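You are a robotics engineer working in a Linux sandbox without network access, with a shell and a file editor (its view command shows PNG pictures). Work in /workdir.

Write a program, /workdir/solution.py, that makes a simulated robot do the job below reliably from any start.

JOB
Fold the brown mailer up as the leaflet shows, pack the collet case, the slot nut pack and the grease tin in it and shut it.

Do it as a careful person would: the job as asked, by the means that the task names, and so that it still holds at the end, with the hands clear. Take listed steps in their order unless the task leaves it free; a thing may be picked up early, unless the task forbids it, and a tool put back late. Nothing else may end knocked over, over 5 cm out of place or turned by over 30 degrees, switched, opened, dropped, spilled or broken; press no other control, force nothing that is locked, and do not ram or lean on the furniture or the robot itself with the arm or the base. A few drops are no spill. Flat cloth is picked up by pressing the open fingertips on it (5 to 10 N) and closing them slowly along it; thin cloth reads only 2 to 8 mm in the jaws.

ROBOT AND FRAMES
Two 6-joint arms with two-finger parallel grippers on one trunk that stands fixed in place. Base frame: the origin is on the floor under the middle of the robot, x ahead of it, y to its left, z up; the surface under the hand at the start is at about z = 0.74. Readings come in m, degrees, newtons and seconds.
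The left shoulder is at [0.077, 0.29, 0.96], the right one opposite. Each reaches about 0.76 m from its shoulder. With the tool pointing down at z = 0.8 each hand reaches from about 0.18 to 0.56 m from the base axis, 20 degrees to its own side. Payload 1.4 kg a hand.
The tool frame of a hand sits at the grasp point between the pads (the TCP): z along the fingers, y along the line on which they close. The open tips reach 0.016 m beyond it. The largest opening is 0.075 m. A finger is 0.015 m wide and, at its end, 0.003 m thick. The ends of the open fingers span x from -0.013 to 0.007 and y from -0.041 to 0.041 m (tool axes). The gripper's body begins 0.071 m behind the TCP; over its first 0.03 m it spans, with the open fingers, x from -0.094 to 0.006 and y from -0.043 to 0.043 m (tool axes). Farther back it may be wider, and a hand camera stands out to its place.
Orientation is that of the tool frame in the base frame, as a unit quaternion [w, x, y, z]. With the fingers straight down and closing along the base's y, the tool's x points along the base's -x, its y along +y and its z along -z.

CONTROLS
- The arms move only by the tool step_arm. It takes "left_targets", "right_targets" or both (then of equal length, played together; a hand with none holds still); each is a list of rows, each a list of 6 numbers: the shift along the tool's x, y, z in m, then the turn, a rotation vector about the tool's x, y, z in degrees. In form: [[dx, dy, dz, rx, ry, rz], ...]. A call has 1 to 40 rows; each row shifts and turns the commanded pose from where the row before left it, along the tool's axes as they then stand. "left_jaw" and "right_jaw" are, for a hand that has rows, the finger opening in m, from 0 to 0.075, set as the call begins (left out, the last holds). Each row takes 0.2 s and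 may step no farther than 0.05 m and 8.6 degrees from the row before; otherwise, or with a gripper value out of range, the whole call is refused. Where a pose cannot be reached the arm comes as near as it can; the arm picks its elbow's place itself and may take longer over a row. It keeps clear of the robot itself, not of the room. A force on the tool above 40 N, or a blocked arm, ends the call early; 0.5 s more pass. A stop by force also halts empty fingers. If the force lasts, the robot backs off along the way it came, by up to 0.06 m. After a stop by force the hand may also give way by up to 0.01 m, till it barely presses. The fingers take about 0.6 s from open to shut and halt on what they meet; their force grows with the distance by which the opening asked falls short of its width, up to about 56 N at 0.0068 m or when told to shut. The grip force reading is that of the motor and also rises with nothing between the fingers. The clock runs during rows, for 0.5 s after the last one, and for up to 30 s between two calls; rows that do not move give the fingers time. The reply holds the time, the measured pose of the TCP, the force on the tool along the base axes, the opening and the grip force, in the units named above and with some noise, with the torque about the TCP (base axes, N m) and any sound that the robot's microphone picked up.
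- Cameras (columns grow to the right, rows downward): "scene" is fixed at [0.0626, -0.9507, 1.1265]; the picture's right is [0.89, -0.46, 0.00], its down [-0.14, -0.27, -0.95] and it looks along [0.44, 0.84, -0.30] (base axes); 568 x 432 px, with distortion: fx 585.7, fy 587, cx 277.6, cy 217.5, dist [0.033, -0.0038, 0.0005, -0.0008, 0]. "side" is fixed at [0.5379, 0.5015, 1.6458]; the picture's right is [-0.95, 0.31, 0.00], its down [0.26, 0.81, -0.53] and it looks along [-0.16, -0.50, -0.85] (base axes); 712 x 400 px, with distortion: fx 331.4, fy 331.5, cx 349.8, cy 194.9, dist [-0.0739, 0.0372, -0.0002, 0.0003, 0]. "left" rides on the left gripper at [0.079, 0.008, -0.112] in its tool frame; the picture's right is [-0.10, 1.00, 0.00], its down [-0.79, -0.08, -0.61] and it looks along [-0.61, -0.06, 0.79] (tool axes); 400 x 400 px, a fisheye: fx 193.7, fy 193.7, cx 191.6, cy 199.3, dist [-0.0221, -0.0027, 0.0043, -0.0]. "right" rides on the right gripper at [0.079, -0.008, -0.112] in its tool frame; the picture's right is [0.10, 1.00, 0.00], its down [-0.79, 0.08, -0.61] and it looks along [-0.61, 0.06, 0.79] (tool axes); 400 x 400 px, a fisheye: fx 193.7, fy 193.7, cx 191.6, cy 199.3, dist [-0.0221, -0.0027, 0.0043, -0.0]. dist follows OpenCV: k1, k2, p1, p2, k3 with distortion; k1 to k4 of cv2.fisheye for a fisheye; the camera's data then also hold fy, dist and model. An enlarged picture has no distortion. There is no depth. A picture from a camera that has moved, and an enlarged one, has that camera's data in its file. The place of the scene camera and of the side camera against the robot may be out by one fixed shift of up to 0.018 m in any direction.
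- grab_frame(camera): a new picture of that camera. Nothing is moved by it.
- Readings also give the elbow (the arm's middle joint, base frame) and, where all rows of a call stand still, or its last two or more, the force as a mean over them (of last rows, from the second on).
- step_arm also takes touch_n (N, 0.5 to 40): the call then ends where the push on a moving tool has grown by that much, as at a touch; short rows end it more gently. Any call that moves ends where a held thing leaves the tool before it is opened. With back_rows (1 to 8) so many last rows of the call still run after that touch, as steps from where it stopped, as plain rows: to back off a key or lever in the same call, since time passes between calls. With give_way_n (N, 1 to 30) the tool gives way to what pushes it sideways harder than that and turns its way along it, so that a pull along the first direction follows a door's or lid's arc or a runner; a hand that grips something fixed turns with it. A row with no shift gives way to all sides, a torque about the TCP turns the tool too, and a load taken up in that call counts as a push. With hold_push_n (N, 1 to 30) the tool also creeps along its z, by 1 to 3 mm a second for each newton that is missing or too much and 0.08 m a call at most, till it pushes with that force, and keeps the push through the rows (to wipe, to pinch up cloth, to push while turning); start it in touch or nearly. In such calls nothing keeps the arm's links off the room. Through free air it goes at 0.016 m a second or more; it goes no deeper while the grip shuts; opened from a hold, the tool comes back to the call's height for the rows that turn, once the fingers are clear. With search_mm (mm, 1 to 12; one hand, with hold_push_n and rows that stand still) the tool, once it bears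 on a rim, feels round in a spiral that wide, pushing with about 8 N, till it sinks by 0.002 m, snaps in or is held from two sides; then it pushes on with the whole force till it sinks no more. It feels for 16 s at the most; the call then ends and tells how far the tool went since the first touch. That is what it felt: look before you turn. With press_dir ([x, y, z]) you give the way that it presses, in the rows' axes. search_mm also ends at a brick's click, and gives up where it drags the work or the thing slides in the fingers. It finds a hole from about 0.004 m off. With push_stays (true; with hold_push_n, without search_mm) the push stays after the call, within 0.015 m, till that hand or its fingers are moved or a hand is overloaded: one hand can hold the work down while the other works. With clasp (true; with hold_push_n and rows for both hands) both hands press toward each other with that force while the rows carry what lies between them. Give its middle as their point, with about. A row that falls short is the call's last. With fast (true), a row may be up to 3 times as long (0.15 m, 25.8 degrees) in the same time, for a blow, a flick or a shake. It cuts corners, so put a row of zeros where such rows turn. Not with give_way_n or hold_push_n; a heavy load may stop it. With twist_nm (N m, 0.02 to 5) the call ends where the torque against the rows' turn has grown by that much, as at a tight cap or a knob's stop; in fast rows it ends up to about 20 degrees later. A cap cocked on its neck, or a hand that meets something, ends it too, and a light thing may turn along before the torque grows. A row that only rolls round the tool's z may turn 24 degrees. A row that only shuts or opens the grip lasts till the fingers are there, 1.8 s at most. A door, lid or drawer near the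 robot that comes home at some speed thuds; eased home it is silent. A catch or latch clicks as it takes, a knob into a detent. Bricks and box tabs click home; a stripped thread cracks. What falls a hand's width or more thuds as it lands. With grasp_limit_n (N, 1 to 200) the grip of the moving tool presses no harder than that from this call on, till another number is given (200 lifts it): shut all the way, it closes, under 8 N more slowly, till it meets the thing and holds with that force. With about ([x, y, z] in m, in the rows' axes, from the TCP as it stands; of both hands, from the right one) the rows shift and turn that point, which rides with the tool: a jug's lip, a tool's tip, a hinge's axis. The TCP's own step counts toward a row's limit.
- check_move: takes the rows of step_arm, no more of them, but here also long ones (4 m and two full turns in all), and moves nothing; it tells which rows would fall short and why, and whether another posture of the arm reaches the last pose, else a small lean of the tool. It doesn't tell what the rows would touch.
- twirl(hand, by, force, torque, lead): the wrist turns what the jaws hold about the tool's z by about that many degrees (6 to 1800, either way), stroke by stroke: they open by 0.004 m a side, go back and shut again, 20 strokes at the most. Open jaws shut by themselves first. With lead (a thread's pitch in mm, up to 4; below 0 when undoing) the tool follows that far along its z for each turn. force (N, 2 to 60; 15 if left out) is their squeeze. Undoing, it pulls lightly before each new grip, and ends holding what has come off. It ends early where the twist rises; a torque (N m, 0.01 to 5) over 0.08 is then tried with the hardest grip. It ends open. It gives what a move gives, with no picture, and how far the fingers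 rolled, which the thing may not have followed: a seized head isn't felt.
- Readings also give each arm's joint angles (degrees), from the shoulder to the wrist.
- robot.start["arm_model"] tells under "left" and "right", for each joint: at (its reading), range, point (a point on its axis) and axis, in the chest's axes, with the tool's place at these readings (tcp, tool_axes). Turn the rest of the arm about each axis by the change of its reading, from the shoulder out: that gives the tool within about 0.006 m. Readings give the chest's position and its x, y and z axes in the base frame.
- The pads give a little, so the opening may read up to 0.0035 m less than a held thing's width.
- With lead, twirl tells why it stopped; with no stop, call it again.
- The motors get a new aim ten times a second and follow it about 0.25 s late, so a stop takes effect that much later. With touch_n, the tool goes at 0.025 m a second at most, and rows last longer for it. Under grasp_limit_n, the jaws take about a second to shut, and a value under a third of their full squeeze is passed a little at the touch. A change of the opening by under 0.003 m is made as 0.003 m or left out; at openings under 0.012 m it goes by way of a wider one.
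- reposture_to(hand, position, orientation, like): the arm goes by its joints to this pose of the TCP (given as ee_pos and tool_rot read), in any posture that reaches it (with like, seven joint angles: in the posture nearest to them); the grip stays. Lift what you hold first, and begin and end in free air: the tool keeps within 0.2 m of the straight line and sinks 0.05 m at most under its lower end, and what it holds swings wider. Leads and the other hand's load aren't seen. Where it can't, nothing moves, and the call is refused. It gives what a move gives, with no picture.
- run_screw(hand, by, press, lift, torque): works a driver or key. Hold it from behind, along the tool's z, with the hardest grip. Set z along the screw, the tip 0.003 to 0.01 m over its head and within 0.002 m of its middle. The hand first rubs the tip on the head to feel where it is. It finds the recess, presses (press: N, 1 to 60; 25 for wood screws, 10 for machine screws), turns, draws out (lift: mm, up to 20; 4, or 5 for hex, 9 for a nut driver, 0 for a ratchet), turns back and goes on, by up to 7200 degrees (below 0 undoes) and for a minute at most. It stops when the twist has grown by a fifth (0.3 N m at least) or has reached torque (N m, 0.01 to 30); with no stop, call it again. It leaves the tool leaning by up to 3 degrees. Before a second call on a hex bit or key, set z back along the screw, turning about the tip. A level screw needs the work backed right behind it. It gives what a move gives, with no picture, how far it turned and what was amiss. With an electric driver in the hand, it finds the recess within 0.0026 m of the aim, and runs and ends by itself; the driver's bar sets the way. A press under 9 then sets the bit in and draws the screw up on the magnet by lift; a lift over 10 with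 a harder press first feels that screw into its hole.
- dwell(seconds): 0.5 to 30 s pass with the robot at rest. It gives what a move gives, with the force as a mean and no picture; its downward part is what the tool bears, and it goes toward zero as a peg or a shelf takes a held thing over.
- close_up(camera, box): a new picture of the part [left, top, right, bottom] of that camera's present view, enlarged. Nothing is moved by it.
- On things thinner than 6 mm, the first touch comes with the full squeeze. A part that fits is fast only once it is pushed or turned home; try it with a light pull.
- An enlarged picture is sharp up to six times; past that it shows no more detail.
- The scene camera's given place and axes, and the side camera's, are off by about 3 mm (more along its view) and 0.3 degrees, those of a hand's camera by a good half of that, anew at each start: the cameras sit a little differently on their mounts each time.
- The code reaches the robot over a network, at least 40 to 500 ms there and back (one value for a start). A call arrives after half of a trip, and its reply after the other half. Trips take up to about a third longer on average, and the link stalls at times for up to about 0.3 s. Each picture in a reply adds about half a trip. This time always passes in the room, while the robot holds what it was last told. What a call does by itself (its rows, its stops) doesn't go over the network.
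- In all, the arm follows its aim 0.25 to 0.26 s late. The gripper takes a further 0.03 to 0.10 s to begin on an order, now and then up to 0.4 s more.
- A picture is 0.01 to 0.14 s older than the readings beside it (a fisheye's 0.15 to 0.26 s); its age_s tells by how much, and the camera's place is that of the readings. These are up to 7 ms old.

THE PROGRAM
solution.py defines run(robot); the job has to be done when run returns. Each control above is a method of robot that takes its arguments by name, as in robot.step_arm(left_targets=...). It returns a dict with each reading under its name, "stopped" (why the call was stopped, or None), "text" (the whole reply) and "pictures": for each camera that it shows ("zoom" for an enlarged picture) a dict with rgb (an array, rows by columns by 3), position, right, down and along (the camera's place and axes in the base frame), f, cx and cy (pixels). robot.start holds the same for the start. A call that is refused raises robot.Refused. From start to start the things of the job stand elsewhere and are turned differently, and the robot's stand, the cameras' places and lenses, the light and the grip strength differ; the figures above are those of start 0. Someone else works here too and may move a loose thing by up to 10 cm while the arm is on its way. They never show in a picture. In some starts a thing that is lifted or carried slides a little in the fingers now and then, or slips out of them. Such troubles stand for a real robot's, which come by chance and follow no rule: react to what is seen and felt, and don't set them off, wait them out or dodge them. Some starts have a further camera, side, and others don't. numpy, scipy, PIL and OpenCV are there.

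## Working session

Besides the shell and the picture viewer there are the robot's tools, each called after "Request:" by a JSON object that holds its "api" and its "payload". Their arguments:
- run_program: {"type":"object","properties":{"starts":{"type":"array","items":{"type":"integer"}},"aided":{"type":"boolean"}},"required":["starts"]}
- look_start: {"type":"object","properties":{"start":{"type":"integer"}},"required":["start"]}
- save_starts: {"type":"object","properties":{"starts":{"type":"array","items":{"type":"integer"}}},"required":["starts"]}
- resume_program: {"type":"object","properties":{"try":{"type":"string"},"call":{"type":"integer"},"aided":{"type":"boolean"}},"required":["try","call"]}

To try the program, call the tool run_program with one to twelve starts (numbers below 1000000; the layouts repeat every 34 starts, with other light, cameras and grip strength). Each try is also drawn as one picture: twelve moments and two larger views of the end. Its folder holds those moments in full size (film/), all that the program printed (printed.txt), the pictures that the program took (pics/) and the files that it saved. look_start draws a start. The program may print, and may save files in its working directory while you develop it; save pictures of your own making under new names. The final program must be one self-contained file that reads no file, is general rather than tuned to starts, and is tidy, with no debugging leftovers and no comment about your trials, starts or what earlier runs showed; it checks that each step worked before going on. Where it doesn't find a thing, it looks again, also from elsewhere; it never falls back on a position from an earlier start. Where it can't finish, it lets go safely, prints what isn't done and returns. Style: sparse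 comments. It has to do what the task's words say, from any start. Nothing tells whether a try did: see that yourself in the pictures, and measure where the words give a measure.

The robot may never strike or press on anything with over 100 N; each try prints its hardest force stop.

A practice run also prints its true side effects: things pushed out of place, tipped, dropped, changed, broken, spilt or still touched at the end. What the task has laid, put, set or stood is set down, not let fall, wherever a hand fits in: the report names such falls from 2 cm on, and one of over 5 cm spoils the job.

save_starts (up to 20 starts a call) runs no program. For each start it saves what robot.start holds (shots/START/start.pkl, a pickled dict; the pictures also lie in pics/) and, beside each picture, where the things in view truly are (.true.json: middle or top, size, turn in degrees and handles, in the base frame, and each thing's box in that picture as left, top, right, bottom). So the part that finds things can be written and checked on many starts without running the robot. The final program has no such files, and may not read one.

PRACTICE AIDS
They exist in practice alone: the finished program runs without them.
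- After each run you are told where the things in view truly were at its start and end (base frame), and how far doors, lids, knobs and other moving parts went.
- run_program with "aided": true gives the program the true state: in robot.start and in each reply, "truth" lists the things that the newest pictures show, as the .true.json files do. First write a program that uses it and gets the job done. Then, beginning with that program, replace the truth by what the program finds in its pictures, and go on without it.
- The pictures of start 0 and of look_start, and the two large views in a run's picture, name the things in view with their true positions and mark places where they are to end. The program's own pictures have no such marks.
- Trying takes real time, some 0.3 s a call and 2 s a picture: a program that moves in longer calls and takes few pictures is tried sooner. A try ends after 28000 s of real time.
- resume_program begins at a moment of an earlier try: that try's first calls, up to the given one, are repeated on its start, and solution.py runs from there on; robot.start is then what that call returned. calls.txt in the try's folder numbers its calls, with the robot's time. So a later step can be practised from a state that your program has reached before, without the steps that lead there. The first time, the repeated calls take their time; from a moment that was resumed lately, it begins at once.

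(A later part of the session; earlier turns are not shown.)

```bash
cd /workdir; cat src/g_fold.py; cat dev/x6.py
```

```text
# ---------------------------------------------------------------- folding
# Card springs back, so walls and ears are bent to their stop at 140 degrees and held there for a while.
# Front wall, its ear, skew of the fingers, push, downward push.
FRONT_ROLL = ((0, 35, 6, 0, 0), (40, 34, 22, 0, 0), (70, 26, 42, 0, 0), (100, 6, 56, 0, 0), (120, 0, 58, 0, 0), (143, -6, 57, 0, 3))
# Back wall, lid, its wing, skew of the fingers, push, downward push.
BACK_ROLL = ((0, 0, 33, 20, 0, 0), (25, 3, 25, 5, 2, 0), (60, 4, 15, -15, 2, 0), (84, 4, 5, -23, 1.5, 0), (84, 4, 5, -23, 1, 3.5))
BACK_OVER = ((100, 4, 0, -27, 1, 4), (115, 2, -3, -27, 0, 4), (128, 3, -5, -27, 0, 4), (141, 4, -5, -27, 0, 5))
# Outer wall, wall top, inner wall, tilt and dip of the hand, jaw, push, reach along the inner wall, inward pull.
SIDE_SWEEP = ((8, 0, 0, 54, 9, 0, 0, 33, 0), (25, 5, 5, 54, 12, 0, .5, 33, 0), (45, 10, 6, 48, 22, 0, 1, 33, 0),
              (70, 16, 8, 33, 32, 12, 1, 33, 0), (90, 20, 10, 20, 36, 26, 1.5, 33, 0), (90, 38, 17, 12, 38, 50, 3, 28, 0))
SIDE_CREASE = ((90, 66, 17, 8, 38, 60, 3.5, 26, 1.4), (90, 82, 22, 4, 38, 60, 4, 28, 1.8), (90, 80, 20, 4, 38, 60, 2, 28, 1.8))
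SIDE_ROLL = ((90, 86, 42, 0, 38, 60, 3.5, 34, 1.5), (90, 88, 58, 0, 36, 56, 3, 42, 1))
SIDE = 'outer', 'top', 'inner'


def partway(stages, angle):
    """The stage at which the first column has this angle, and the stages that follow it."""
    return A([np.interp(angle, A(stages)[:, 0], column) for column in A(stages).T]), [stage for stage in stages if stage[0] > angle + 5]


class Folder(Mover):
    def hold(self, arm, u, v, R, force=14, over=45):
        """Press the card to the table with shut fingertips."""
        def pose(height, push=0):
            return self.at(arm, (u, v, height), R, CORNER, -push * UP)

        self.travel({arm: pose(over)}, {arm: 0})
        self.rig.move(arm, pose(14), rest=0)
        self.rig.move(arm, pose(3), pose(3, 3), pose(3, force), speed=25)
        tell(self, f'hold {u} {v} {force}', arm, CORNER)

    def hold_base(self, arm):
        self.hold(arm, -24, 3, lean(188, 44, 183), 11, 85)

    def leave_base(self, arm):
        self.shift(arm, (0, 0, 40), (-60, 0, 50), (-90, 0, 10), rest=0)

    def prise(self, arm, edge, length, turn, dip, angle, moment=110, press=6, jaw=75, give=12):
        """Lift a flat flap by friction, one pad pushing on its free edge while the other finger just clears the card."""
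        edge = A([*edge, 0.])
        crease = edge + ALONG * length

        def lying(gap, height=0, inward=0, down=0):
            return self.at(arm, edge - ALONG * gap + UP * height, R, at, ALONG * inward - UP * down)

        def arc(a, radius=length, press=0., torque=0.):
            out, up = UP * sin(a) - ALONG * cos(a), UP * cos(a) + ALONG * sin(a)
            return self.at(arm, crease + out * radius, R, at, torque * up - press * out)

        def lift(angles):
            self.rig.move(arm, *(arc(a, length, press, moment / length * min(1, a / give)) for a in angles), speed=40)
            along, _, up = self.local(arm, at) - crease
            tell(self, f'prised {np.degrees(np.arctan2(up, -along)):.0f} r{np.hypot(along, up):.0f}/{length}', arm, at)
            return np.degrees(np.arctan2(up, -along)), np.hypot(along, up)

        for clearance in (9.5, 6, 14):
            R = Rz(turn) @ askew(180, np.degrees(clearance / jaw), -90, dip)
            at = fingertip(R, -ALONG, jaw)
            self.travel({arm: lying(12, 35)}, {arm: jaw})
            self.rig.move(arm, lying(12, 10), rest=0)
            self.rig.move(arm, lying(12), lying(11, 0, 0, 3.5), lying(0, 0, 2, 3.5), lying(0, 0, press + 1, 3), speed=25)
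            now, radius = lift((8, 16, 24))
            if radius > length - 13:
                break
            self.rig.move(arm, arc(35, radius), lying(12, 35), speed=50)
        else:
            raise Trouble('the finger slips off the edge')
        now, radius = lift(np.arange(32, angle + 1, 8))
        if angle - 16 < now < angle - 3:
            now, radius = lift([2 * angle - now])
        self.rig.move(arm, arc(now - 3), arc(now - 10, length + 16), arc(now - 10, length + 36), speed=40)
        tell(self, 'let go')
        if now > angle + 9:
            raise Trouble('the finger slips off the edge')

    def fork(self, panel, angles, spot, skew, push=0, down=0):
        """The left jaws on both faces of a flap, the fingers turned by `skew` in its plane."""
        pose = self.on_panel(self.left, panel, angles, (*spot, 0), aim((cos(skew), sin(skew), 0), A([0, -1, 0])), TIP, UP * push)
        pose.push -= UP * down
        return pose

    def wing_fork(self, back, lid, wing, *how):
        return self.fork('wingL', {'back': back, 'lid': lid, 'wingL': wing}, (-102, 160), *how)

    def ear_fork(self, front, ear, skew, *how):
        """The fingers turn about the middle of their pads, 9 mm behind the tips."""
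        return self.fork('front earL', {'front': front, 'front earL': ear}, (9 * cos(skew) - 117, 9 * sin(skew) - 80), skew, *how)

    def pinch(self, fork, wall):
        """Slip one finger under a raised flap and shut the other on it."""
        def pose(out, height):
            return Pose(fork.place + self.axes @ (-out, 0, height), fork.R)

        rig, arm = self.rig, self.left
        self.travel({arm: pose(40, 30)}, {arm: np.interp(wall, (0, 25), (24, 40))})
        rig.move(arm, pose(40, 3.5), speed=40)
        rig.settle(arm)
        rig.move(arm, pose(0, 3), speed=40)
        rig.grip(arm, 0)
        tell(self, 'shut', arm)
        self.still_pinched(arm)

    def still_pinched(self, arm):
        if not 1 < arm.width < 5:
            raise Trouble('the card is not between the fingers')

    def raise_front(self):
        """Take the front wall by its left ear and roll it up."""
        rig, (L, R), front = self.rig, self.arms, max(self.angles['front'], 0)
        start, stages = partway(FRONT_ROLL, front * (front > 6))
        self.hold(R, -30, 15, lean(185, 38, 185), 14)
        if front + self.angles['front earL'] < 20:
            self.prise(L, (-140, -75), 50, 0, 3, 40, 55, 4.5)
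        self.pinch(self.ear_fork(*start), front)
        rig.move(L, *(self.ear_fork(*stage) for stage in stages), speed=50)
        tell(self, 'over', L)
        self.still_pinched(L)
        rig.wait(16)
        rig.move(L, self.ear_fork(110, 0, 58, 0, 2), self.ear_fork(86, 0, 58, 0, 2), speed=50)
        tell(self, 'back', L)
        rig.grip(L, 30)
        self.shift(L, (-35, 0, 55))
        self.shift(R, UP * 45, rest=0)
        tell(self, 'out')

    def raise_back(self):
        """Take the lid by its left wing and roll it up, and the back wall with it."""
        rig, (L, R), back = self.rig, self.arms, max(self.angles['back'], 0)
        start, stages = partway(BACK_ROLL, back * (back > 6))
        if back < 10:
            self.hold(R, -45, 162, lean(232, 36, -80), 12)
            if self.angles['wingL'] < 20:
                self.prise(L, (-125.8, 168), 44, 0, 22, 40)
            self.pinch(self.wing_fork(*BACK_ROLL[0]), 0)
            self.shift(R, UP * 80, rest=0)
        self.hold(R, -50, 0, lean(188, 45, 195), 14, 70)
        if back >= 10:
            self.pinch(self.wing_fork(back, self.angles['lid'], *start[2:4]), back)
        rig.move(L, *(self.wing_fork(*stage) for stage in stages), speed=50)
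        tell(self, 'up', L)
        self.still_pinched(L)
        self.shift(R, (0, 0, 30), (-170, -20, 30), rest=0)
        rig.move(L, *(self.wing_fork(*stage) for stage in BACK_OVER), speed=50)
        tell(self, 'over', L)
        self.still_pinched(L)
        rig.wait(14)
        rig.move(L, self.wing_fork(120, 0, -5, -27, 0, 2), self.wing_fork(100, 0, -3, -27, 0, 1), self.wing_fork(88, -2, 0, -27), speed=50)
        rig.grip(L, 30)
        self.shift(L, (-60, -10, 25))
        tell(self, 'out')

    def fold_ear(self, arm, wall):
        """Push an ear round to its stop with the fingertips, so that it comes to rest near square."""
        s, name = (1 if wall == 'back' else -1), wall + ' earL'

        def pose(a, push=0., beyond=0, lift=0):
            late = np.clip((a - 30) / 50, 0, 1)
            turn, shift = panel_frames({wall: 82 + 8 * late, name: a})[name]
            if s > 0:
                R, at, radius = lean(230 - 10 * late, 50 + 5 * late, 302 + 8 * late), TIP + (1 - late) * A([7, 0, -16]), 49 - 13 * late
            else:
                R, at, radius = lean(185, 45, 190), TIP, 36
            place = turn @ (-90 - radius - beyond, s * (75 - (4 - 2 * s) * late), -2 - 3 * late) + shift + UP * lift
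            return self.at(arm, place, R, at, turn @ (push * A([.8 * (1 - late), -.4 * late, 0]) * (s > 0) + push * UP))

        gap = -3 if s > 0 else -20
        self.travel({arm: pose(gap, 0, 30, 60)}, {arm: 0})
        self.rig.move(arm, pose(gap, 0, 30), pose(gap, 0, 8), speed=60)
        self.rig.move(arm, pose(0, .5), pose(30, 1), *(pose(a, 1.5) for a in (60, 90, 115, 142)), speed=45)
        tell(self, 'ear', arm)
        self.rig.wait(8)
        self.rig.move(arm, pose(130), pose(100), pose(70), pose(60, 0, 40, 20), pose(60, 0, 50, 70), speed=60)
        tell(self, 'out')

    def hook(self, arm, u, v):
        """A fingertip behind the lid's wing."""
        R = lean(195, 66, 195)
        return self.at(arm, (u, v, 114), R, fingertip(R, A([0, 1, 0]), 75) * [0, 1, 1])

    def erect(self):
        """Folding the ears has leant both walls outward: nudge them upright again."""
        (L, R), poke = self.arms, lean(180, 25, 180)

        def stage(u, v, front, height=40):
            return self.hook(L, u, v), self.at(R, (-55, front, height), poke, fingertip(poke, A([0, -1, 0]), 50) * [0, 1, 1])

        behind = np.interp(self.angles['back'], (55, 72), (160, 118))
        self.travel(dict(zip((L, R), stage(-165, behind, -82, 90))), {L: 75, R: 50})
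        for stages in ([(-108, behind, -82), (-108, 50, -55)], [(-108, 75, -70), (-108, 100, -82), (-165, 100, -82, 90)]):
            self.rig.lines(dict(zip((L, R), zip(*(stage(*s) for s in stages)))), speed=60)
            tell(self, 'erect')

    def on_side(self, arm, outer, top, inner, R, jaw, push=0., reach=33, lift=0, finger=ALONG):
        """A fingertip on the outer face of a side's inner wall."""
        return self.on_panel(arm, 'innerL', {'outerL': outer, 'topL': top, 'innerL': inner}, (-153.1 - reach, -3, lift - 3),
                             R, fingertip(R, finger, jaw) * [0, 1, 1], UP * push, True)

    def side_angles(self, arm):
        """How far a side's outer wall is raised, and how far its inner wall is bent against that."""
        outer, top, inner = (self.angles[name + END[arm.side]] for name in SIDE)
        return A([outer, top + inner])

    def lift_side(self, arm):
        """Get one finger under a flat side and crease it up far enough for the shut fingers."""
        def scoop(outer, reach, lift=0, push=0):
            top = max(outer / 10, bent * (outer > 10))
            return self.on_side(arm, outer, top, outer / 10, Rz(24) @ askew(180, 52, -90, 8), 32, push, reach, lift, -ALONG)

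        raised, bent = self.side_angles(arm)
        if raised + bent < 14:
            self.prise(arm, (-204.2, 0), 54, 10, 8, 56, 125, 7, 52, 24)
        self.travel({arm: scoop(0, 72, 35)}, {arm: 32})
        self.rig.move(arm, scoop(0, 68, 14), scoop(0, 64, 6.5), speed=25)
        self.rig.settle(arm)
        self.rig.move(arm, scoop(0, 44, 6.5), scoop(3, 37, 1), speed=30)
        tip = scoop(0, 0).at * [1, arm.side, 1]
        tell(self, 'under', arm, tip)
        if self.local(arm, tip)[0] < -199:
            raise Trouble('the finger does not get under the side')
        self.rig.move(arm, scoop(20, 35, 0, 1), scoop(40, 35, 0, 1), scoop(60, 35, 0, 1), scoop(40, 35), scoop(20, 37), scoop(10, 70), speed=55)
        tell(self, 'scooped')

    def clamp(self, arm, u, z, down=0, v=3, ahead=0.):
        return self.at(arm, (u, v, z), askew(180, 0, -90, 38), TIP, down * A([0, ahead, -1]))

    def hold_wall(self, arm):
        """Grip a finished side wall and bear down on it."""
        self.travel({arm: self.clamp(arm, -90, 75)}, {arm: 34})
        self.rig.move(arm, self.clamp(arm, -90, 14), speed=60)
        self.rig.move(arm, self.clamp(arm, -90, 14), jaw=3, rest=4)
        self.rig.move(arm, self.clamp(arm, -90, 14, 9), speed=30)
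        tell(self, 'wall held', arm)

    def straddle(self, arm):
        """Bear on the card with open fingers, one on either side of a pair of ears."""
        self.travel({arm: self.clamp(arm, -95, 75, 0, 6)}, {arm: 44})
        self.rig.move(arm, self.clamp(arm, -95, 16, 0, 6), speed=60, rest=0)
        self.rig.move(arm, *(self.clamp(arm, -95, 6, push, 6) for push in (0, 3, 11)), speed=25)
        tell(self, 'straddle', arm)

    def hold_ears(self, arm, v):
        """Pinch the tips of both ears lightly and draw them down, which sets the front and back walls upright."""
        height = np.interp(min(self.angles['front'], self.angles['back']), (72, 81), (22, 15))
        self.let_go(arm, 0)
        self.rig.move(arm, self.clamp(arm, -95, 32, 0, v), self.clamp(arm, -94, height, 0, v), speed=60)
        self.rig.settle(arm)
        self.rig.move(arm, self.clamp(arm, -93, height, 0, v), jaw=0, rest=14, squeeze=8)
        tell(self, 'ears', arm)
        self.rig.move(arm, *(self.clamp(arm, -93, z, push, v) for z, push in ((height - 4, 3), (6, 7), (5, 10))), speed=25)
        tell(self, 'ears held', arm)

    def set_walls(self, arm):
        """The first side needs the other hand to hold the long walls upright."""
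        if arm is self.right:
            self.hold_ears(self.left, 6.5)

    def lift_ears(self, v, rise):
        """Raise the pinched ears a little, so that the long walls open enough for a wall top to get in between them."""
        arm = self.left
        free = self.local(arm)[2] + .44 * arm.force[2]
        self.rig.move(arm, self.clamp(arm, -93, free - 2, 0, v), self.clamp(arm, -93, free + rise, 0, v), speed=25, rest=2)
        tell(self, 'slack', arm)

    def let_go(self, arm, rise):
        self.shift(arm, UP)
        self.rig.grip(arm, 44, 3)
        if rise:
            self.shift(arm, (0, -rise / 8, rise), speed=80)

    def lock_side(self, arm, clicks, first):
        """Squeeze a rolled side together and push down until the pads slip, which drags both tabs home."""
        rig, other = self.rig, self.other(arm)

        def stroke():
            rig.move(arm, self.clamp(arm, -89, 21), jaw=6.5, speed=30, rest=4)
            tell(self, f'shut {arm.squeeze}', arm)
            for limit in (17, 14, 12, 10, 9, 7.5):
                if arm.squeeze > 21:
                    rig.grip(arm, 12.5)
                    rig.move(arm, self.clamp(arm, -89, 21), jaw=0, speed=30, rest=8, squeeze=limit)
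                    tell(self, f'eased {arm.squeeze}', arm)
            for push in range(10, 40, 4):
                if rig.clicks < clicks and 7 < arm.width < 11 and self.local(arm)[2] > 7 and arm.force[2] < 28:
                    rig.move(arm, self.clamp(arm, -89, 21 - push / 4, push, ahead=.25), speed=15)
                    tell(self, f'slid {push}', arm)

        with suppress(Trouble):
            rig.move(arm, self.clamp(arm, -80, 18), jaw=34, speed=30, rest=2)
        for turn, v in enumerate((6.5, 2.5, 2.5, 10.5, 10.5, None)):
            with suppress(Trouble):
                stroke()
            missed = arm.width < 7
            with suppress(Trouble):
                rig.move(arm, self.clamp(arm, -89, max(self.local(arm)[2], 5)), speed=30)
            if rig.clicks >= clicks or missed:
                break
            with suppress(Trouble):
                rig.move(arm, self.clamp(arm, -89, 21), jaw=12.5, speed=30, rest=2)
                if first and v:
                    self.hold_ears(other, v) if turn % 2 else self.lift_ears(v, 2)
        with suppress(Trouble):
            rig.move(arm, self.clamp(arm, -89, 18), jaw=60, speed=30, rest=3)
        rig.move(arm, self.clamp(arm, -89, 75), speed=60)

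    def catch_side(self, arm):
        """Take up a rolled side that has sprung open: one finger raises its outer wall, the other bends its inner wall down."""
        def pose(u, z, tilt, jaw):
            R = Ry(-tilt) @ askew(180, 0, -90, 34)
            return self.at(arm, (u, 0, z), R, fingertip(R, -ALONG, jaw) * [0, 1, 1])

        self.travel({arm: pose(-165, 70, 35, 70)}, {arm: 70})
        self.rig.move(arm, pose(-160, 36, 35, 70), pose(-97, 36, 35, 70), speed=60)
        tell(self, 'caught')
        for stage in ((-97, 34, 15, 50), (-97, 22, 0, 44)):
            self.rig.move(arm, pose(*stage), jaw=stage[3], speed=40)
            tell(self, 'caught')
        self.set_walls(arm)

    def sweep_side(self, arm, reached):
        """Sweep a side up with one fingertip and roll its inner wall over the ears."""
        raised, bent = self.side_angles(arm)

        def pose(outer, top, inner, tilt, dip, jaw, push, reach, inward, lift=0):
            R = Rz(np.interp(outer, (25, 70), (24, 0))) @ Ry(-tilt) @ askew(180, 0, -90, dip)
            pose = self.on_side(arm, outer, max(top, (bent - inner) * (outer > 20)), inner, R, jaw, push, reach, lift)
            pose.push += self.axes @ ALONG * arm.side * inward
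            return pose

        def through(stages):
            for stage in stages:
                self.rig.move(arm, pose(*stage), jaw=stage[5], speed=50, rest=0)
            tell(self, f'{stage}', arm, pose(*stage).at * [1, arm.side, 1])

        if raised > 25:
            start, stages = partway(SIDE_SWEEP[:-1], raised)
            self.travel({arm: pose(*start[:6], 0, 33, 0, -35)}, {arm: start[5]})
            through([start, *stages, SIDE_SWEEP[-1]])
        else:
            self.lift_side(arm)
            through([(8, 0, 0, 54, 9, 0, 0, 70, 0), *SIDE_SWEEP])
        reached((52, 15), (35, 20), (12, 10))
        self.set_walls(arm)
        if arm is self.right:
            self.lift_ears(6.5, 3)
        through(SIDE_CREASE)
        if arm is self.right:
            self.rig.move(self.left, self.clamp(self.left, -93, 6, 3, 6.5), self.clamp(self.left, -93, 5, 8, 6.5), speed=25)
        through(SIDE_ROLL)

    def roll_side(self, arm, clicks, expected):
        """Roll a side in and lock it while the other hand holds the far end; `expected` follows how far it has got."""
        other, first, end = self.other(arm), arm is self.right, END[arm.side]

        def reached(*angles):
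            expected.update(zip((name + end for name in SIDE), angles))

        reached(*((self.angles[name + end], doubt) for name, doubt in zip(SIDE, (10, 12, 2))))
        if first:
            expected.update({'back': (80, 6), 'front': (82, 6)})
            self.square_up(self.stations[1])
            self.keep_upright(75)
            self.straddle(other)
        else:
            self.hold_wall(other)
        if self.side_angles(arm).sum() > 135:
            self.catch_side(arm)
        else:
            self.sweep_side(arm, reached)
        reached((70, 20), (60, 20), (80, 25))
        try:
            self.lock_side(arm, clicks, first)
        finally:
            if self.rig.clicks >= clicks:
                reached((90, 2), (81, 0), (99, 0))
                expected.update({'back': (88, 4), 'front': (88, 4), 'front ear' + end: (90, 0), 'back ear' + end: (90, 0)})
        self.let_go(other, 75)
        tell(self, 'out')

    def carry_box(self, goal):
        """Both hands hold the side walls and slide the box."""
        def hands(*places, **options):
            self.rig.lines({arm: [self.clamp(arm, *place) for place in places] for arm in self.arms}, **options)

        self.travel({arm: self.clamp(arm, -90, 75) for arm in self.arms}, {arm: 34 for arm in self.arms})
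        hands((-90, 14), speed=60)
        hands((-90, 14), jaws={arm: 4 for arm in self.arms}, rest=4)
        self.locate(np.r_[goal, self.state[3:]])
        hands((-90, 15), speed=30, rest=2)
        hands((-90, 14), jaws={arm: 34 for arm in self.arms}, rest=4)
        hands((-90, 80), speed=60)

    def square_box(self):
        station = self.stations[2]
        self.attempt('squaring the box up', lambda: self.carry_box(station.goal), None, lambda: station.suits(self.state), 2, needed=False)

    def stand(self, least, *names):
        return all(self.angles[name] > least for name in names)

    def keep_upright(self, least):
        self.attempt('setting the walls upright', self.erect, {'back': (81, 6), 'front': (82, 6)},
                     lambda: self.stand(least, 'back', 'front'), 2, needed=False)

    def fold_front(self):
        self.attempt('raising the front wall', self.raise_front, {'front': (82, 12), 'front earL': (0, 10)}, lambda: self.stand(70, 'front'), 4)

    def fold_back(self):
        def step():
            self.square_up(self.stations[0])
            self.raise_back()

        self.attempt('raising the back wall', step, {'back': (81, 12), 'lid': (0, 6), 'wingL': (0, 10)}, lambda: self.stand(70, 'back'), 4)

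    def fold_ears(self):
        def unfolded(arm):
            return [wall for wall in ('back', 'front') if not self.stand(least - 4 * (wall == 'front'), f'{wall} ear{END[arm.side]}')]

        def step(arm):
            self.square_up(self.stations[1])
            self.hold_base(self.other(arm))
            for wall in unfolded(arm):
                self.fold_ear(arm, wall)
            self.leave_base(self.other(arm))

        for least in (75, 75, 70, 65):
            for arm in self.arms:
                expected = {'back': (74, 6), 'front': (77, 6), **{f'{wall} ear{END[arm.side]}': (82, 10) for wall in unfolded(arm)}}
                self.keep_upright(66)
                self.attempt('folding the ears in', lambda: step(arm), expected, lambda: not unfolded(arm), 1, needed=False)
            self.keep_upright(79)
            if not any(map(unfolded, self.arms)):
                return
        raise Trouble('the ears do not stay folded in')

    def fold_sides(self):
        for arm in (self.right, self.left):
            clicks, expected = self.rig.clicks + 2, {}
            self.attempt('rolling a side wall in', lambda: self.roll_side(arm, clicks, expected), expected, lambda: self.rig.clicks >= clicks, 5)
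        self.square_box()
def run(robot):
    global tell
    t0 = tell
    def tell(job, tag='', arm=None, *a):
        if tag[:4] in ('shut', 'slid', 'slac', 'ears', 'ease') or tag[:3] == '(90':
            ang = true_state(job.rig.reading)[2]; fine(job, job.right, f"{tag[:12]} F{ang.get('front', 0):.1f} B{ang.get('back', 0):.1f} Lz{job.local(job.left)[2]:.1f}")
    Folder.hold_wall = lambda *a: sys.exit()
    play(robot, 'w', '113_start124', 'e', False); _print('DONE')
```

```bash
cd /workdir; cat dev/lock.py; python3 dev/lock.py 113; python3 dev/lock.py 111 2>/dev/null | head -20
```

```text
import sys,glob,re
for f in sorted(sum((glob.glob(f'/workdir/runs/{r}_*/log.txt') for r in sys.argv[1:]),[])):
    st={}; out=[]; on=False
    for l in open(f):
        if '|' in l:
            for k,v in re.findall(r'(\w+)=(-?\d+)(?![/\d])',l.split('|')[1]): st[k]=int(v)
        if 'straddle' in l: on=True
        if 'wall held' in l: on=False
        m=re.search(r'shut [\d.]+ at \[(.*?)\]',l)
        if on and m: out.append(f"f{st.get('front')} b{st.get('back')} fe{st.get('feR')} be{st.get('beR')} t{st.get('topR')} u{m[1].split()[0]} v{m[1].split()[1]}")
        if on and 'heard' in l: out[-1]+=' '+'C'*l.count('click')
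    if out: print(f.split('/')[3],' | '.join(out[:4]+out[4:][-1:]))
113_start103 f91 b89 fe90 be90 t69 u-87 v3 CC
113_start104 f92 b88 fe90 be90 t69 u-86 v4 CC
113_start106 f88 b89 fe90 be90 t70 u-86 v3 | f92 b92 fe90 be90 t78 u-88 v3 CC
113_start107 f85 b91 fe90 be90 t70 u-87 v3 CC
113_start108 f88 b87 fe90 be90 t69 u-88 v4 CC
113_start109 f85 b92 fe90 be90 t70 u-87 v4 CC
113_start124 f89 b92 fe89 be90 t70 u-85 v4 | f91 b92 fe89 be90 t71 u-86 v4 | f91 b92 fe89 be90 t70 u-87 v6 | f91 b92 fe89 be90 t68 u-87 v5 | f91 b88 fe89 be89 t68 u-89 v2 CC
113_start127 f88 b88 fe89 be90 t70 u-84 v5 CC
113_start130 f84 b89 fe90 be90 t70 u-87 v4 CC
113_start133 f84 b87 fe90 be90 t72 u-85 v6 CC
```

```bash
cd /workdir; cat dev/aid.py; cat dev/b.sh; cat dev/x4.py; ls runs | tail -40 | tr '\n' ' '
```

```text
# ---------------------------------------------------------------- practice aids
import pickle, json, time
np.set_printoptions(precision=1, suppress=True, linewidth=200)
SHORT = {'front wall': 'front', 'back wall': 'back', 'lid': 'lid', 'tuck flap': 'tuck'}
for _w, _e in (('left', 'L'), ('right', 'R')):
    SHORT.update({f'{_w} front ear': 'front ear' + _e, f'{_w} back ear': 'back ear' + _e, f'{_w} lid wing': 'wing' + _e,
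                  f'{_w} outer wall': 'outer' + _e, f'{_w} wall top': 'top' + _e, f'{_w} inner wall': 'inner' + _e})
def true_state(reading):
    th = {t['name']: t for t in reading.get('truth', [])}; m = th.get('brown mailer')
    ang = {SHORT[n[13:]]: t['now'] for n, t in th.items() if 'now' in t and n[13:] in SHORT}
    if m is None: return None, None, ang, th
    c = A(m['centre']) * 1000 - TABLE; yaw = m['yaw']; fr = panel_frames(ang); num = 0
    for n, t in th.items():
        k = SHORT.get(n[13:])
        if k and 'pivot' in t and k[:3] in ('out', 'top') and (k[0] == 'o' or 'outer' + k[-1] in ang):
            R, s = fr[k]; l = R @ [*PANELS[k][1], 0] + s; d = A(t['pivot']) * 1000 - TABLE - c
            num += complex(d[0], d[1]) * complex(l[0], l[1]).conjugate()
    if abs(num) > 1e4: yaw = yaw + np.clip(wrap(np.degrees(np.angle(num)) - yaw), -.5, .5)
    B = Rz(yaw); loc = lambda n, k: (A(th['brown mailer ' + n][k]) * 1000 - TABLE - A([c[0], c[1], 0])) @ B
    for w, sg in (('back', 1), ('front', -1)):
        for e in ('left', 'right'):
            if w not in ang and f'brown mailer {e} {w} ear' in th:
                a = A(th[f'brown mailer {e} {w} ear']['axis']) @ B * (1 if e == 'left' else -1); ang[w] = np.degrees(np.arctan2(a[2] * sg, a[1]))
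    for e in ('left', 'right'):
        if f'brown mailer {e} lid wing' in th:
            a = A(th[f'brown mailer {e} lid wing']['axis']) @ B * (1 if e == 'left' else -1); tot = np.degrees(np.arctan2(a[2], a[1]))
            if 'back' in ang and 'lid' not in ang: ang['lid'] = wrap(tot - ang['back'])
            if 'lid' in ang and 'back' not in ang: ang['back'] = wrap(tot - ang['lid'])
    return c, yaw, dict(sorted(ang.items(), key=lambda i: NAMES.index(i[0]))), th
def tell(job, tag='', arm=None, at=TIP, last={}):
    c, yaw, ang, th = true_state(job.rig.reading); s = ''
    if arm is not None: s = f' at {job.local(arm, A(at, float)).round().astype(int)} F {(-arm.force @ job.axes * [arm.side, 1, 1]).round().astype(int)} w{arm.width:.1f}'
    print(f'[{job.rig.n}] {tag}{s} |', '' if c is None else f'{c[0]:.0f},{c[1]:.0f} y{yaw:.1f} t{th["brown mailer"]["tilt"]}',
          ' '.join(f"{k.replace('front ear', 'fe').replace('back ear', 'be')}={v:.0f}" for k, v in ang.items() if abs(v - last.get(k, 0)) > 1.2)); last.update({k: v for k, v in ang.items() if abs(v - last.get(k, 0)) > 1.2})
def see(job):
    c, yaw, ang, th = true_state(job.rig.reading)
    if c is not None: job.centre, job.axes = A([c[0], c[1], 0]), Rz(yaw)
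    job.angles.update(ang)
    for t in job.things:
        if t.name in th: t.place, t.yaw = (A(th[t.name]['centre']) * 1000 - TABLE) * [1, 1, 0], th[t.name]['yaw']
def where(job):
    c, yaw, ang, th = true_state(job.rig.reading); c, B = (job.centre, job.axes) if c is None else (c * [1, 1, 0], Rz(yaw))
    return {t.name[:4]: ((((A(th[t.name]['centre']) * 1000 - TABLE) - c) @ B).round().astype(int).tolist(), th[t.name]['tilt']) for t in job.things if t.name in th}
_call = Rig.call
def _counted(self, control, **k):
    r = _call(self, control, **k); self.n += 1
    if r.get('stopped'): print(f'  [{self.n}] stopped:', r['stopped'][:110])
    odd = [l for l in r.get('text', '').split('\n') if l.strip() and not l.startswith(('t:', 'left_', 'right_', 'chest', 'left joints allow', 'right joints allow', 'truth', 'stops so far'))]
    if odd and control not in ('close_up', 'grab_frame') and not r.get('stopped'): print(f'  [{self.n}] text:', ' / '.join(odd).replace('out of reach, approached as far as the arm can', 'short')[:200])
    snd = [l for l in r.get('text', '').split('\n') if re.search('click|sound|thud|hear', l)]
    if snd and r.get('stopped'): print(f'  [{self.n}] SOUND', snd[0][:100])
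    self.bad += bool(r.get('stopped') or 'out of reach' in r.get('text', ''))
    if self.bad > 14: raise SystemExit
    return r
Rig.call = _counted; Rig.n = 0; Rig.bad = 0
def snap(job, cam='scene', P=(0, 30, 50), half=170, name=None):
    c = job.cams.get(cam) or job.cams['scene']; cam = cam if cam in job.cams else 'scene'
    d = (job.centre + job.axes @ A(P, float) + TABLE) / 1000 - c['position']; z = d @ c['along']
    x = d @ c['right'] / z * c['f'] + c['cx']; y = d @ c['down'] / z * c['f'] + c['cy']; r = half / 1000 / z * c['f']; H, W = c['rgb'].shape[:2]
    im = job.rig.call('close_up', camera=cam, box=[int(max(0, x - r)), int(max(0, y - r * .75)), int(min(W, x + r)), int(min(H, y + r * .75))])['pictures']['zoom']['rgb']
    job.snaps.append(cv2.putText(cv2.resize(im, (480, 360), interpolation=cv2.INTER_AREA), f'{job.rig.n} {name or ""}', (4, 16), 0, .55, (255, 255, 0), 1))
    S = job.snaps + [job.snaps[0] * 0] * (-len(job.snaps) % 3)
    cv2.imwrite('snaps.png', np.vstack([np.hstack(S[i:i + 3]) for i in range(0, len(S), 3)])[..., ::-1])
def save(job, tag):
    d = dict(arms=[a.__dict__ for a in job.arms], things=[t.__dict__ for t in job.things], bench=job.bench.__dict__, n=job.rig.n, cams=job.cams,
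             rest={k: v for k, v in job.__dict__.items() if k in ('state', 'work_area', 'gauge', 'slips')})
    pickle.dump(d, open(f'state_{tag}.pkl', 'wb')); print(f'== saved {tag} at call {job.rig.n} t={job.rig.reading["t"]:.0f}')
def begin(robot, run=None, tag=None):
    st = robot.start
    if run: robot.start = pickle.load(open('/workdir/shots/9/start.pkl', 'rb'))
    job = Closer(robot); job.snaps = []; job.gauge = np.zeros(3); job.cams = {k: v for k, v in st.get('pictures', {}).items() if k in ('scene', 'side')}
    if run:
        d = pickle.load(open(f'/workdir/runs/{run}/state_{tag}.pkl', 'rb')); job.rig.n = d['n']; job.cams = d['cams']; job.rig.reading = robot.start = st
        for o, v in zip([*job.arms, *job.things], d['arms'] + d['things']): o.__dict__.update(v)
        for a, v in zip(job.arms, d['arms']): a.balance = v.get('balance')
        job.bench = Bench.__new__(Bench); job.bench.__dict__.update(d['bench']); job.__dict__.update(d['rest']); job.locate(job.state); job.choose_stations()
        if 'left_ee_pos' in st:
            for a in job.arms: a.read(st)
    return job
def compare(job, tag='seen'):
    c, yaw, ang, th = true_state(job.rig.reading)
    if c is None: return print(f'[{job.rig.n}] {tag}', job.state[:3], {k: round(v) for k, v in job.angles.items() if abs(v) > 3})
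    e = job.state[:3] - (*c[:2], yaw); e[2] = wrap(e[2])
    print(f'[{job.rig.n}] {tag} {job.state[:3]} err {e}', ' '.join(f"{k.replace('front ear', 'fe').replace('back ear', 'be')}={v:.0f}/{job.angles[k]:.0f}" for k, v in ang.items() if abs(v - job.angles[k]) > 3))
def spy(cls, name, after):
    f = getattr(cls, name)
    def g(self, *a, **k):
        r = f(self, *a, **k); after(self, r, *a); return r
    setattr(cls, name, g)
def _found(job, r, t, arm=None):
    th = true_state(job.rig.reading)[3]
    if arm and t.name in th: print(f'[{job.rig.n}] {t.name[:6]} {t.place[:2]} err {t.place[:2] - A(th[t.name]["centre"][:2]) * 1000} {0 if t.round else wrap(2 * (t.yaw - th[t.name]["yaw"])) / 2:.0f}')
spy(Job, 'inspect', lambda job, r, *a: compare(job)); spy(Mover, 'find', _found)
spy(Mover, 'drag', lambda job, r, c, d, p: tell(job, f'drag {c[0][:, :2].round().astype(int).tolist()} {d} {p[0]} -> {p[-1]}'))
def zoom(job, arm, P, half, size=720):
    c = job.rig.call('grab_frame', camera=arm.name)['pictures'][arm.name]
    d = (job.centre + job.axes @ A(P, float) + TABLE) / 1000 - c['position']; x, y, z = d @ c['right'], d @ c['down'], d @ c['along']
    r = np.hypot(x, y); th = np.arctan2(r, z); u, v = c['cx'] + c['f'] * th * x / r, c['cy'] + c['f'] * th * y / r; h = half / 1000 / np.linalg.norm(d) * c['f']
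    im = job.rig.call('close_up', camera=arm.name, box=[int(max(0, u - h)), int(max(0, v - h)), int(min(400, u + h)), int(min(400, v + h))])['pictures']['zoom']
    job.zooms = getattr(job, 'zooms', []) + [cv2.resize(im['rgb'], (size, size))]; cv2.imwrite('zooms.png', np.hstack(job.zooms)[..., ::-1]); return im
STAGES = dict(s='survey', a='arrange', f='fold_front', b='fold_back', e='fold_ears', w='fold_sides', p='pack', z='shut')
def play(robot, stages='safbewpz', run=None, tag=None, fresh=True):
    import traceback
    job = begin(robot, run, tag)
    try:
        if run and fresh:
            for a in job.arms: a.reset(); a.adrift = True
            job.inspect()
        for k in stages:
            getattr(job, STAGES[k])()
            if k == 's': compare(job); job.choose_stations(); print('stations', *(s.goal for s in job.stations))
            save(job, k)
    except Exception as e:
        print('FAILED', repr(e), [(f.name, f.lineno) for f in traceback.extract_tb(e.__traceback__)][1:]); tell(job)
    except SystemExit: print('too many stops')
    sys.stdout.flush(); open('log.txt', 'w').write(''.join(LOG)); _print(''.join(LOG[-3:])[-400:])
    return job
import sys, builtins, io
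LOG = []; _print = builtins.print
def print(*a, **k):
    b = io.StringIO(); _print(*a, **k, file=b); LOG.append(b.getvalue()); open('log.txt', 'a').write(b.getvalue())
def follow(job, base={}):
    c, yaw, ang, th = true_state(job.rig.reading); now = A([c[0], c[1], yaw]); base.setdefault('d', job.state[:3] - now)
    job.locate(np.r_[now + base['d'], job.state[3:]])
def fine(job, arm, tag):
    ang = true_state(job.rig.reading)[2]; e = END[arm.side]; o, t, i = (ang.get(k + e, np.nan) for k in SIDE)
    u = -93.2 - 53.1 * cos(o) - 6.8 * cos(o + t) - 54.4 * cos(o + t + i); z = 1.5 + 53.1 * sin(o) + 6.8 * sin(o + t) + 54.4 * sin(o + t + i)
    print(f'[{job.rig.n}] {tag} at {job.local(arm).round().astype(int)} Fz{-arm.force[2]:.0f} w{arm.width:.1f} g{job.rig.reading[arm.name + "_gripper_force"]} | {o} {t} {i} tab {u:.2f} {z:.2f} f{ang.get("front", 0):.0f} b{ang.get("back", 0):.0f}')
def verbose(lo=0, hi=9999, pics=True):
    c0 = Rig.call
    def c(self, control, **k):
        r = c0(self, control, **k)
        if control not in ('grab_frame', 'close_up') and lo <= self.n <= hi:
            print(self.n, control[:4], [len(v) for v in k.values() if isinstance(v, list)], *(f'{a.name[0]} F{a.force.round().astype(int)} p{a.point().round().astype(int)} q{a.q.round().astype(int)}' for a in self.arms if a.name + '_targets' in k or r['stopped']))
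        if pics and control == 'step_arm' and (r['stopped'] or 'leant' in r['text']):
            ims = []
            for cam in ('scene', 'side'):
                with suppress(Exception): ims.append(cv2.resize(self.robot.grab_frame(camera=cam)['pictures'][cam]['rgb'], (640, 440)))
            cv2.imwrite(f'stop{self.n}.png', np.hstack(ims)[..., ::-1])
            if lo <= self.n <= hi: raise SystemExit
        return r
    Rig.call = c
#!/bin/bash
cd /workdir; cat src/*.py dev/aid.py "$@" > solution.py; python3 -m py_compile solution.py && echo ok
def run(robot): play(robot)
093_start99 094_start93 095_start93 096_start93 097_start93 098_start93 099_start93 100_start93 101_start85 102_start85 103_start85 104_start85 105_start84 106_start84 107_start84 108_start84 109_start84 110_start84 111_start84 112_start100 113_start102 113_start103 113_start104 113_start106 113_start107 113_start108 113_start109 113_start110 113_start124 113_start127 113_start130 113_start133 114_start108 115_start102 116_start102 117_start133 118_start103 119_start103 120_start102 125_start124 
```

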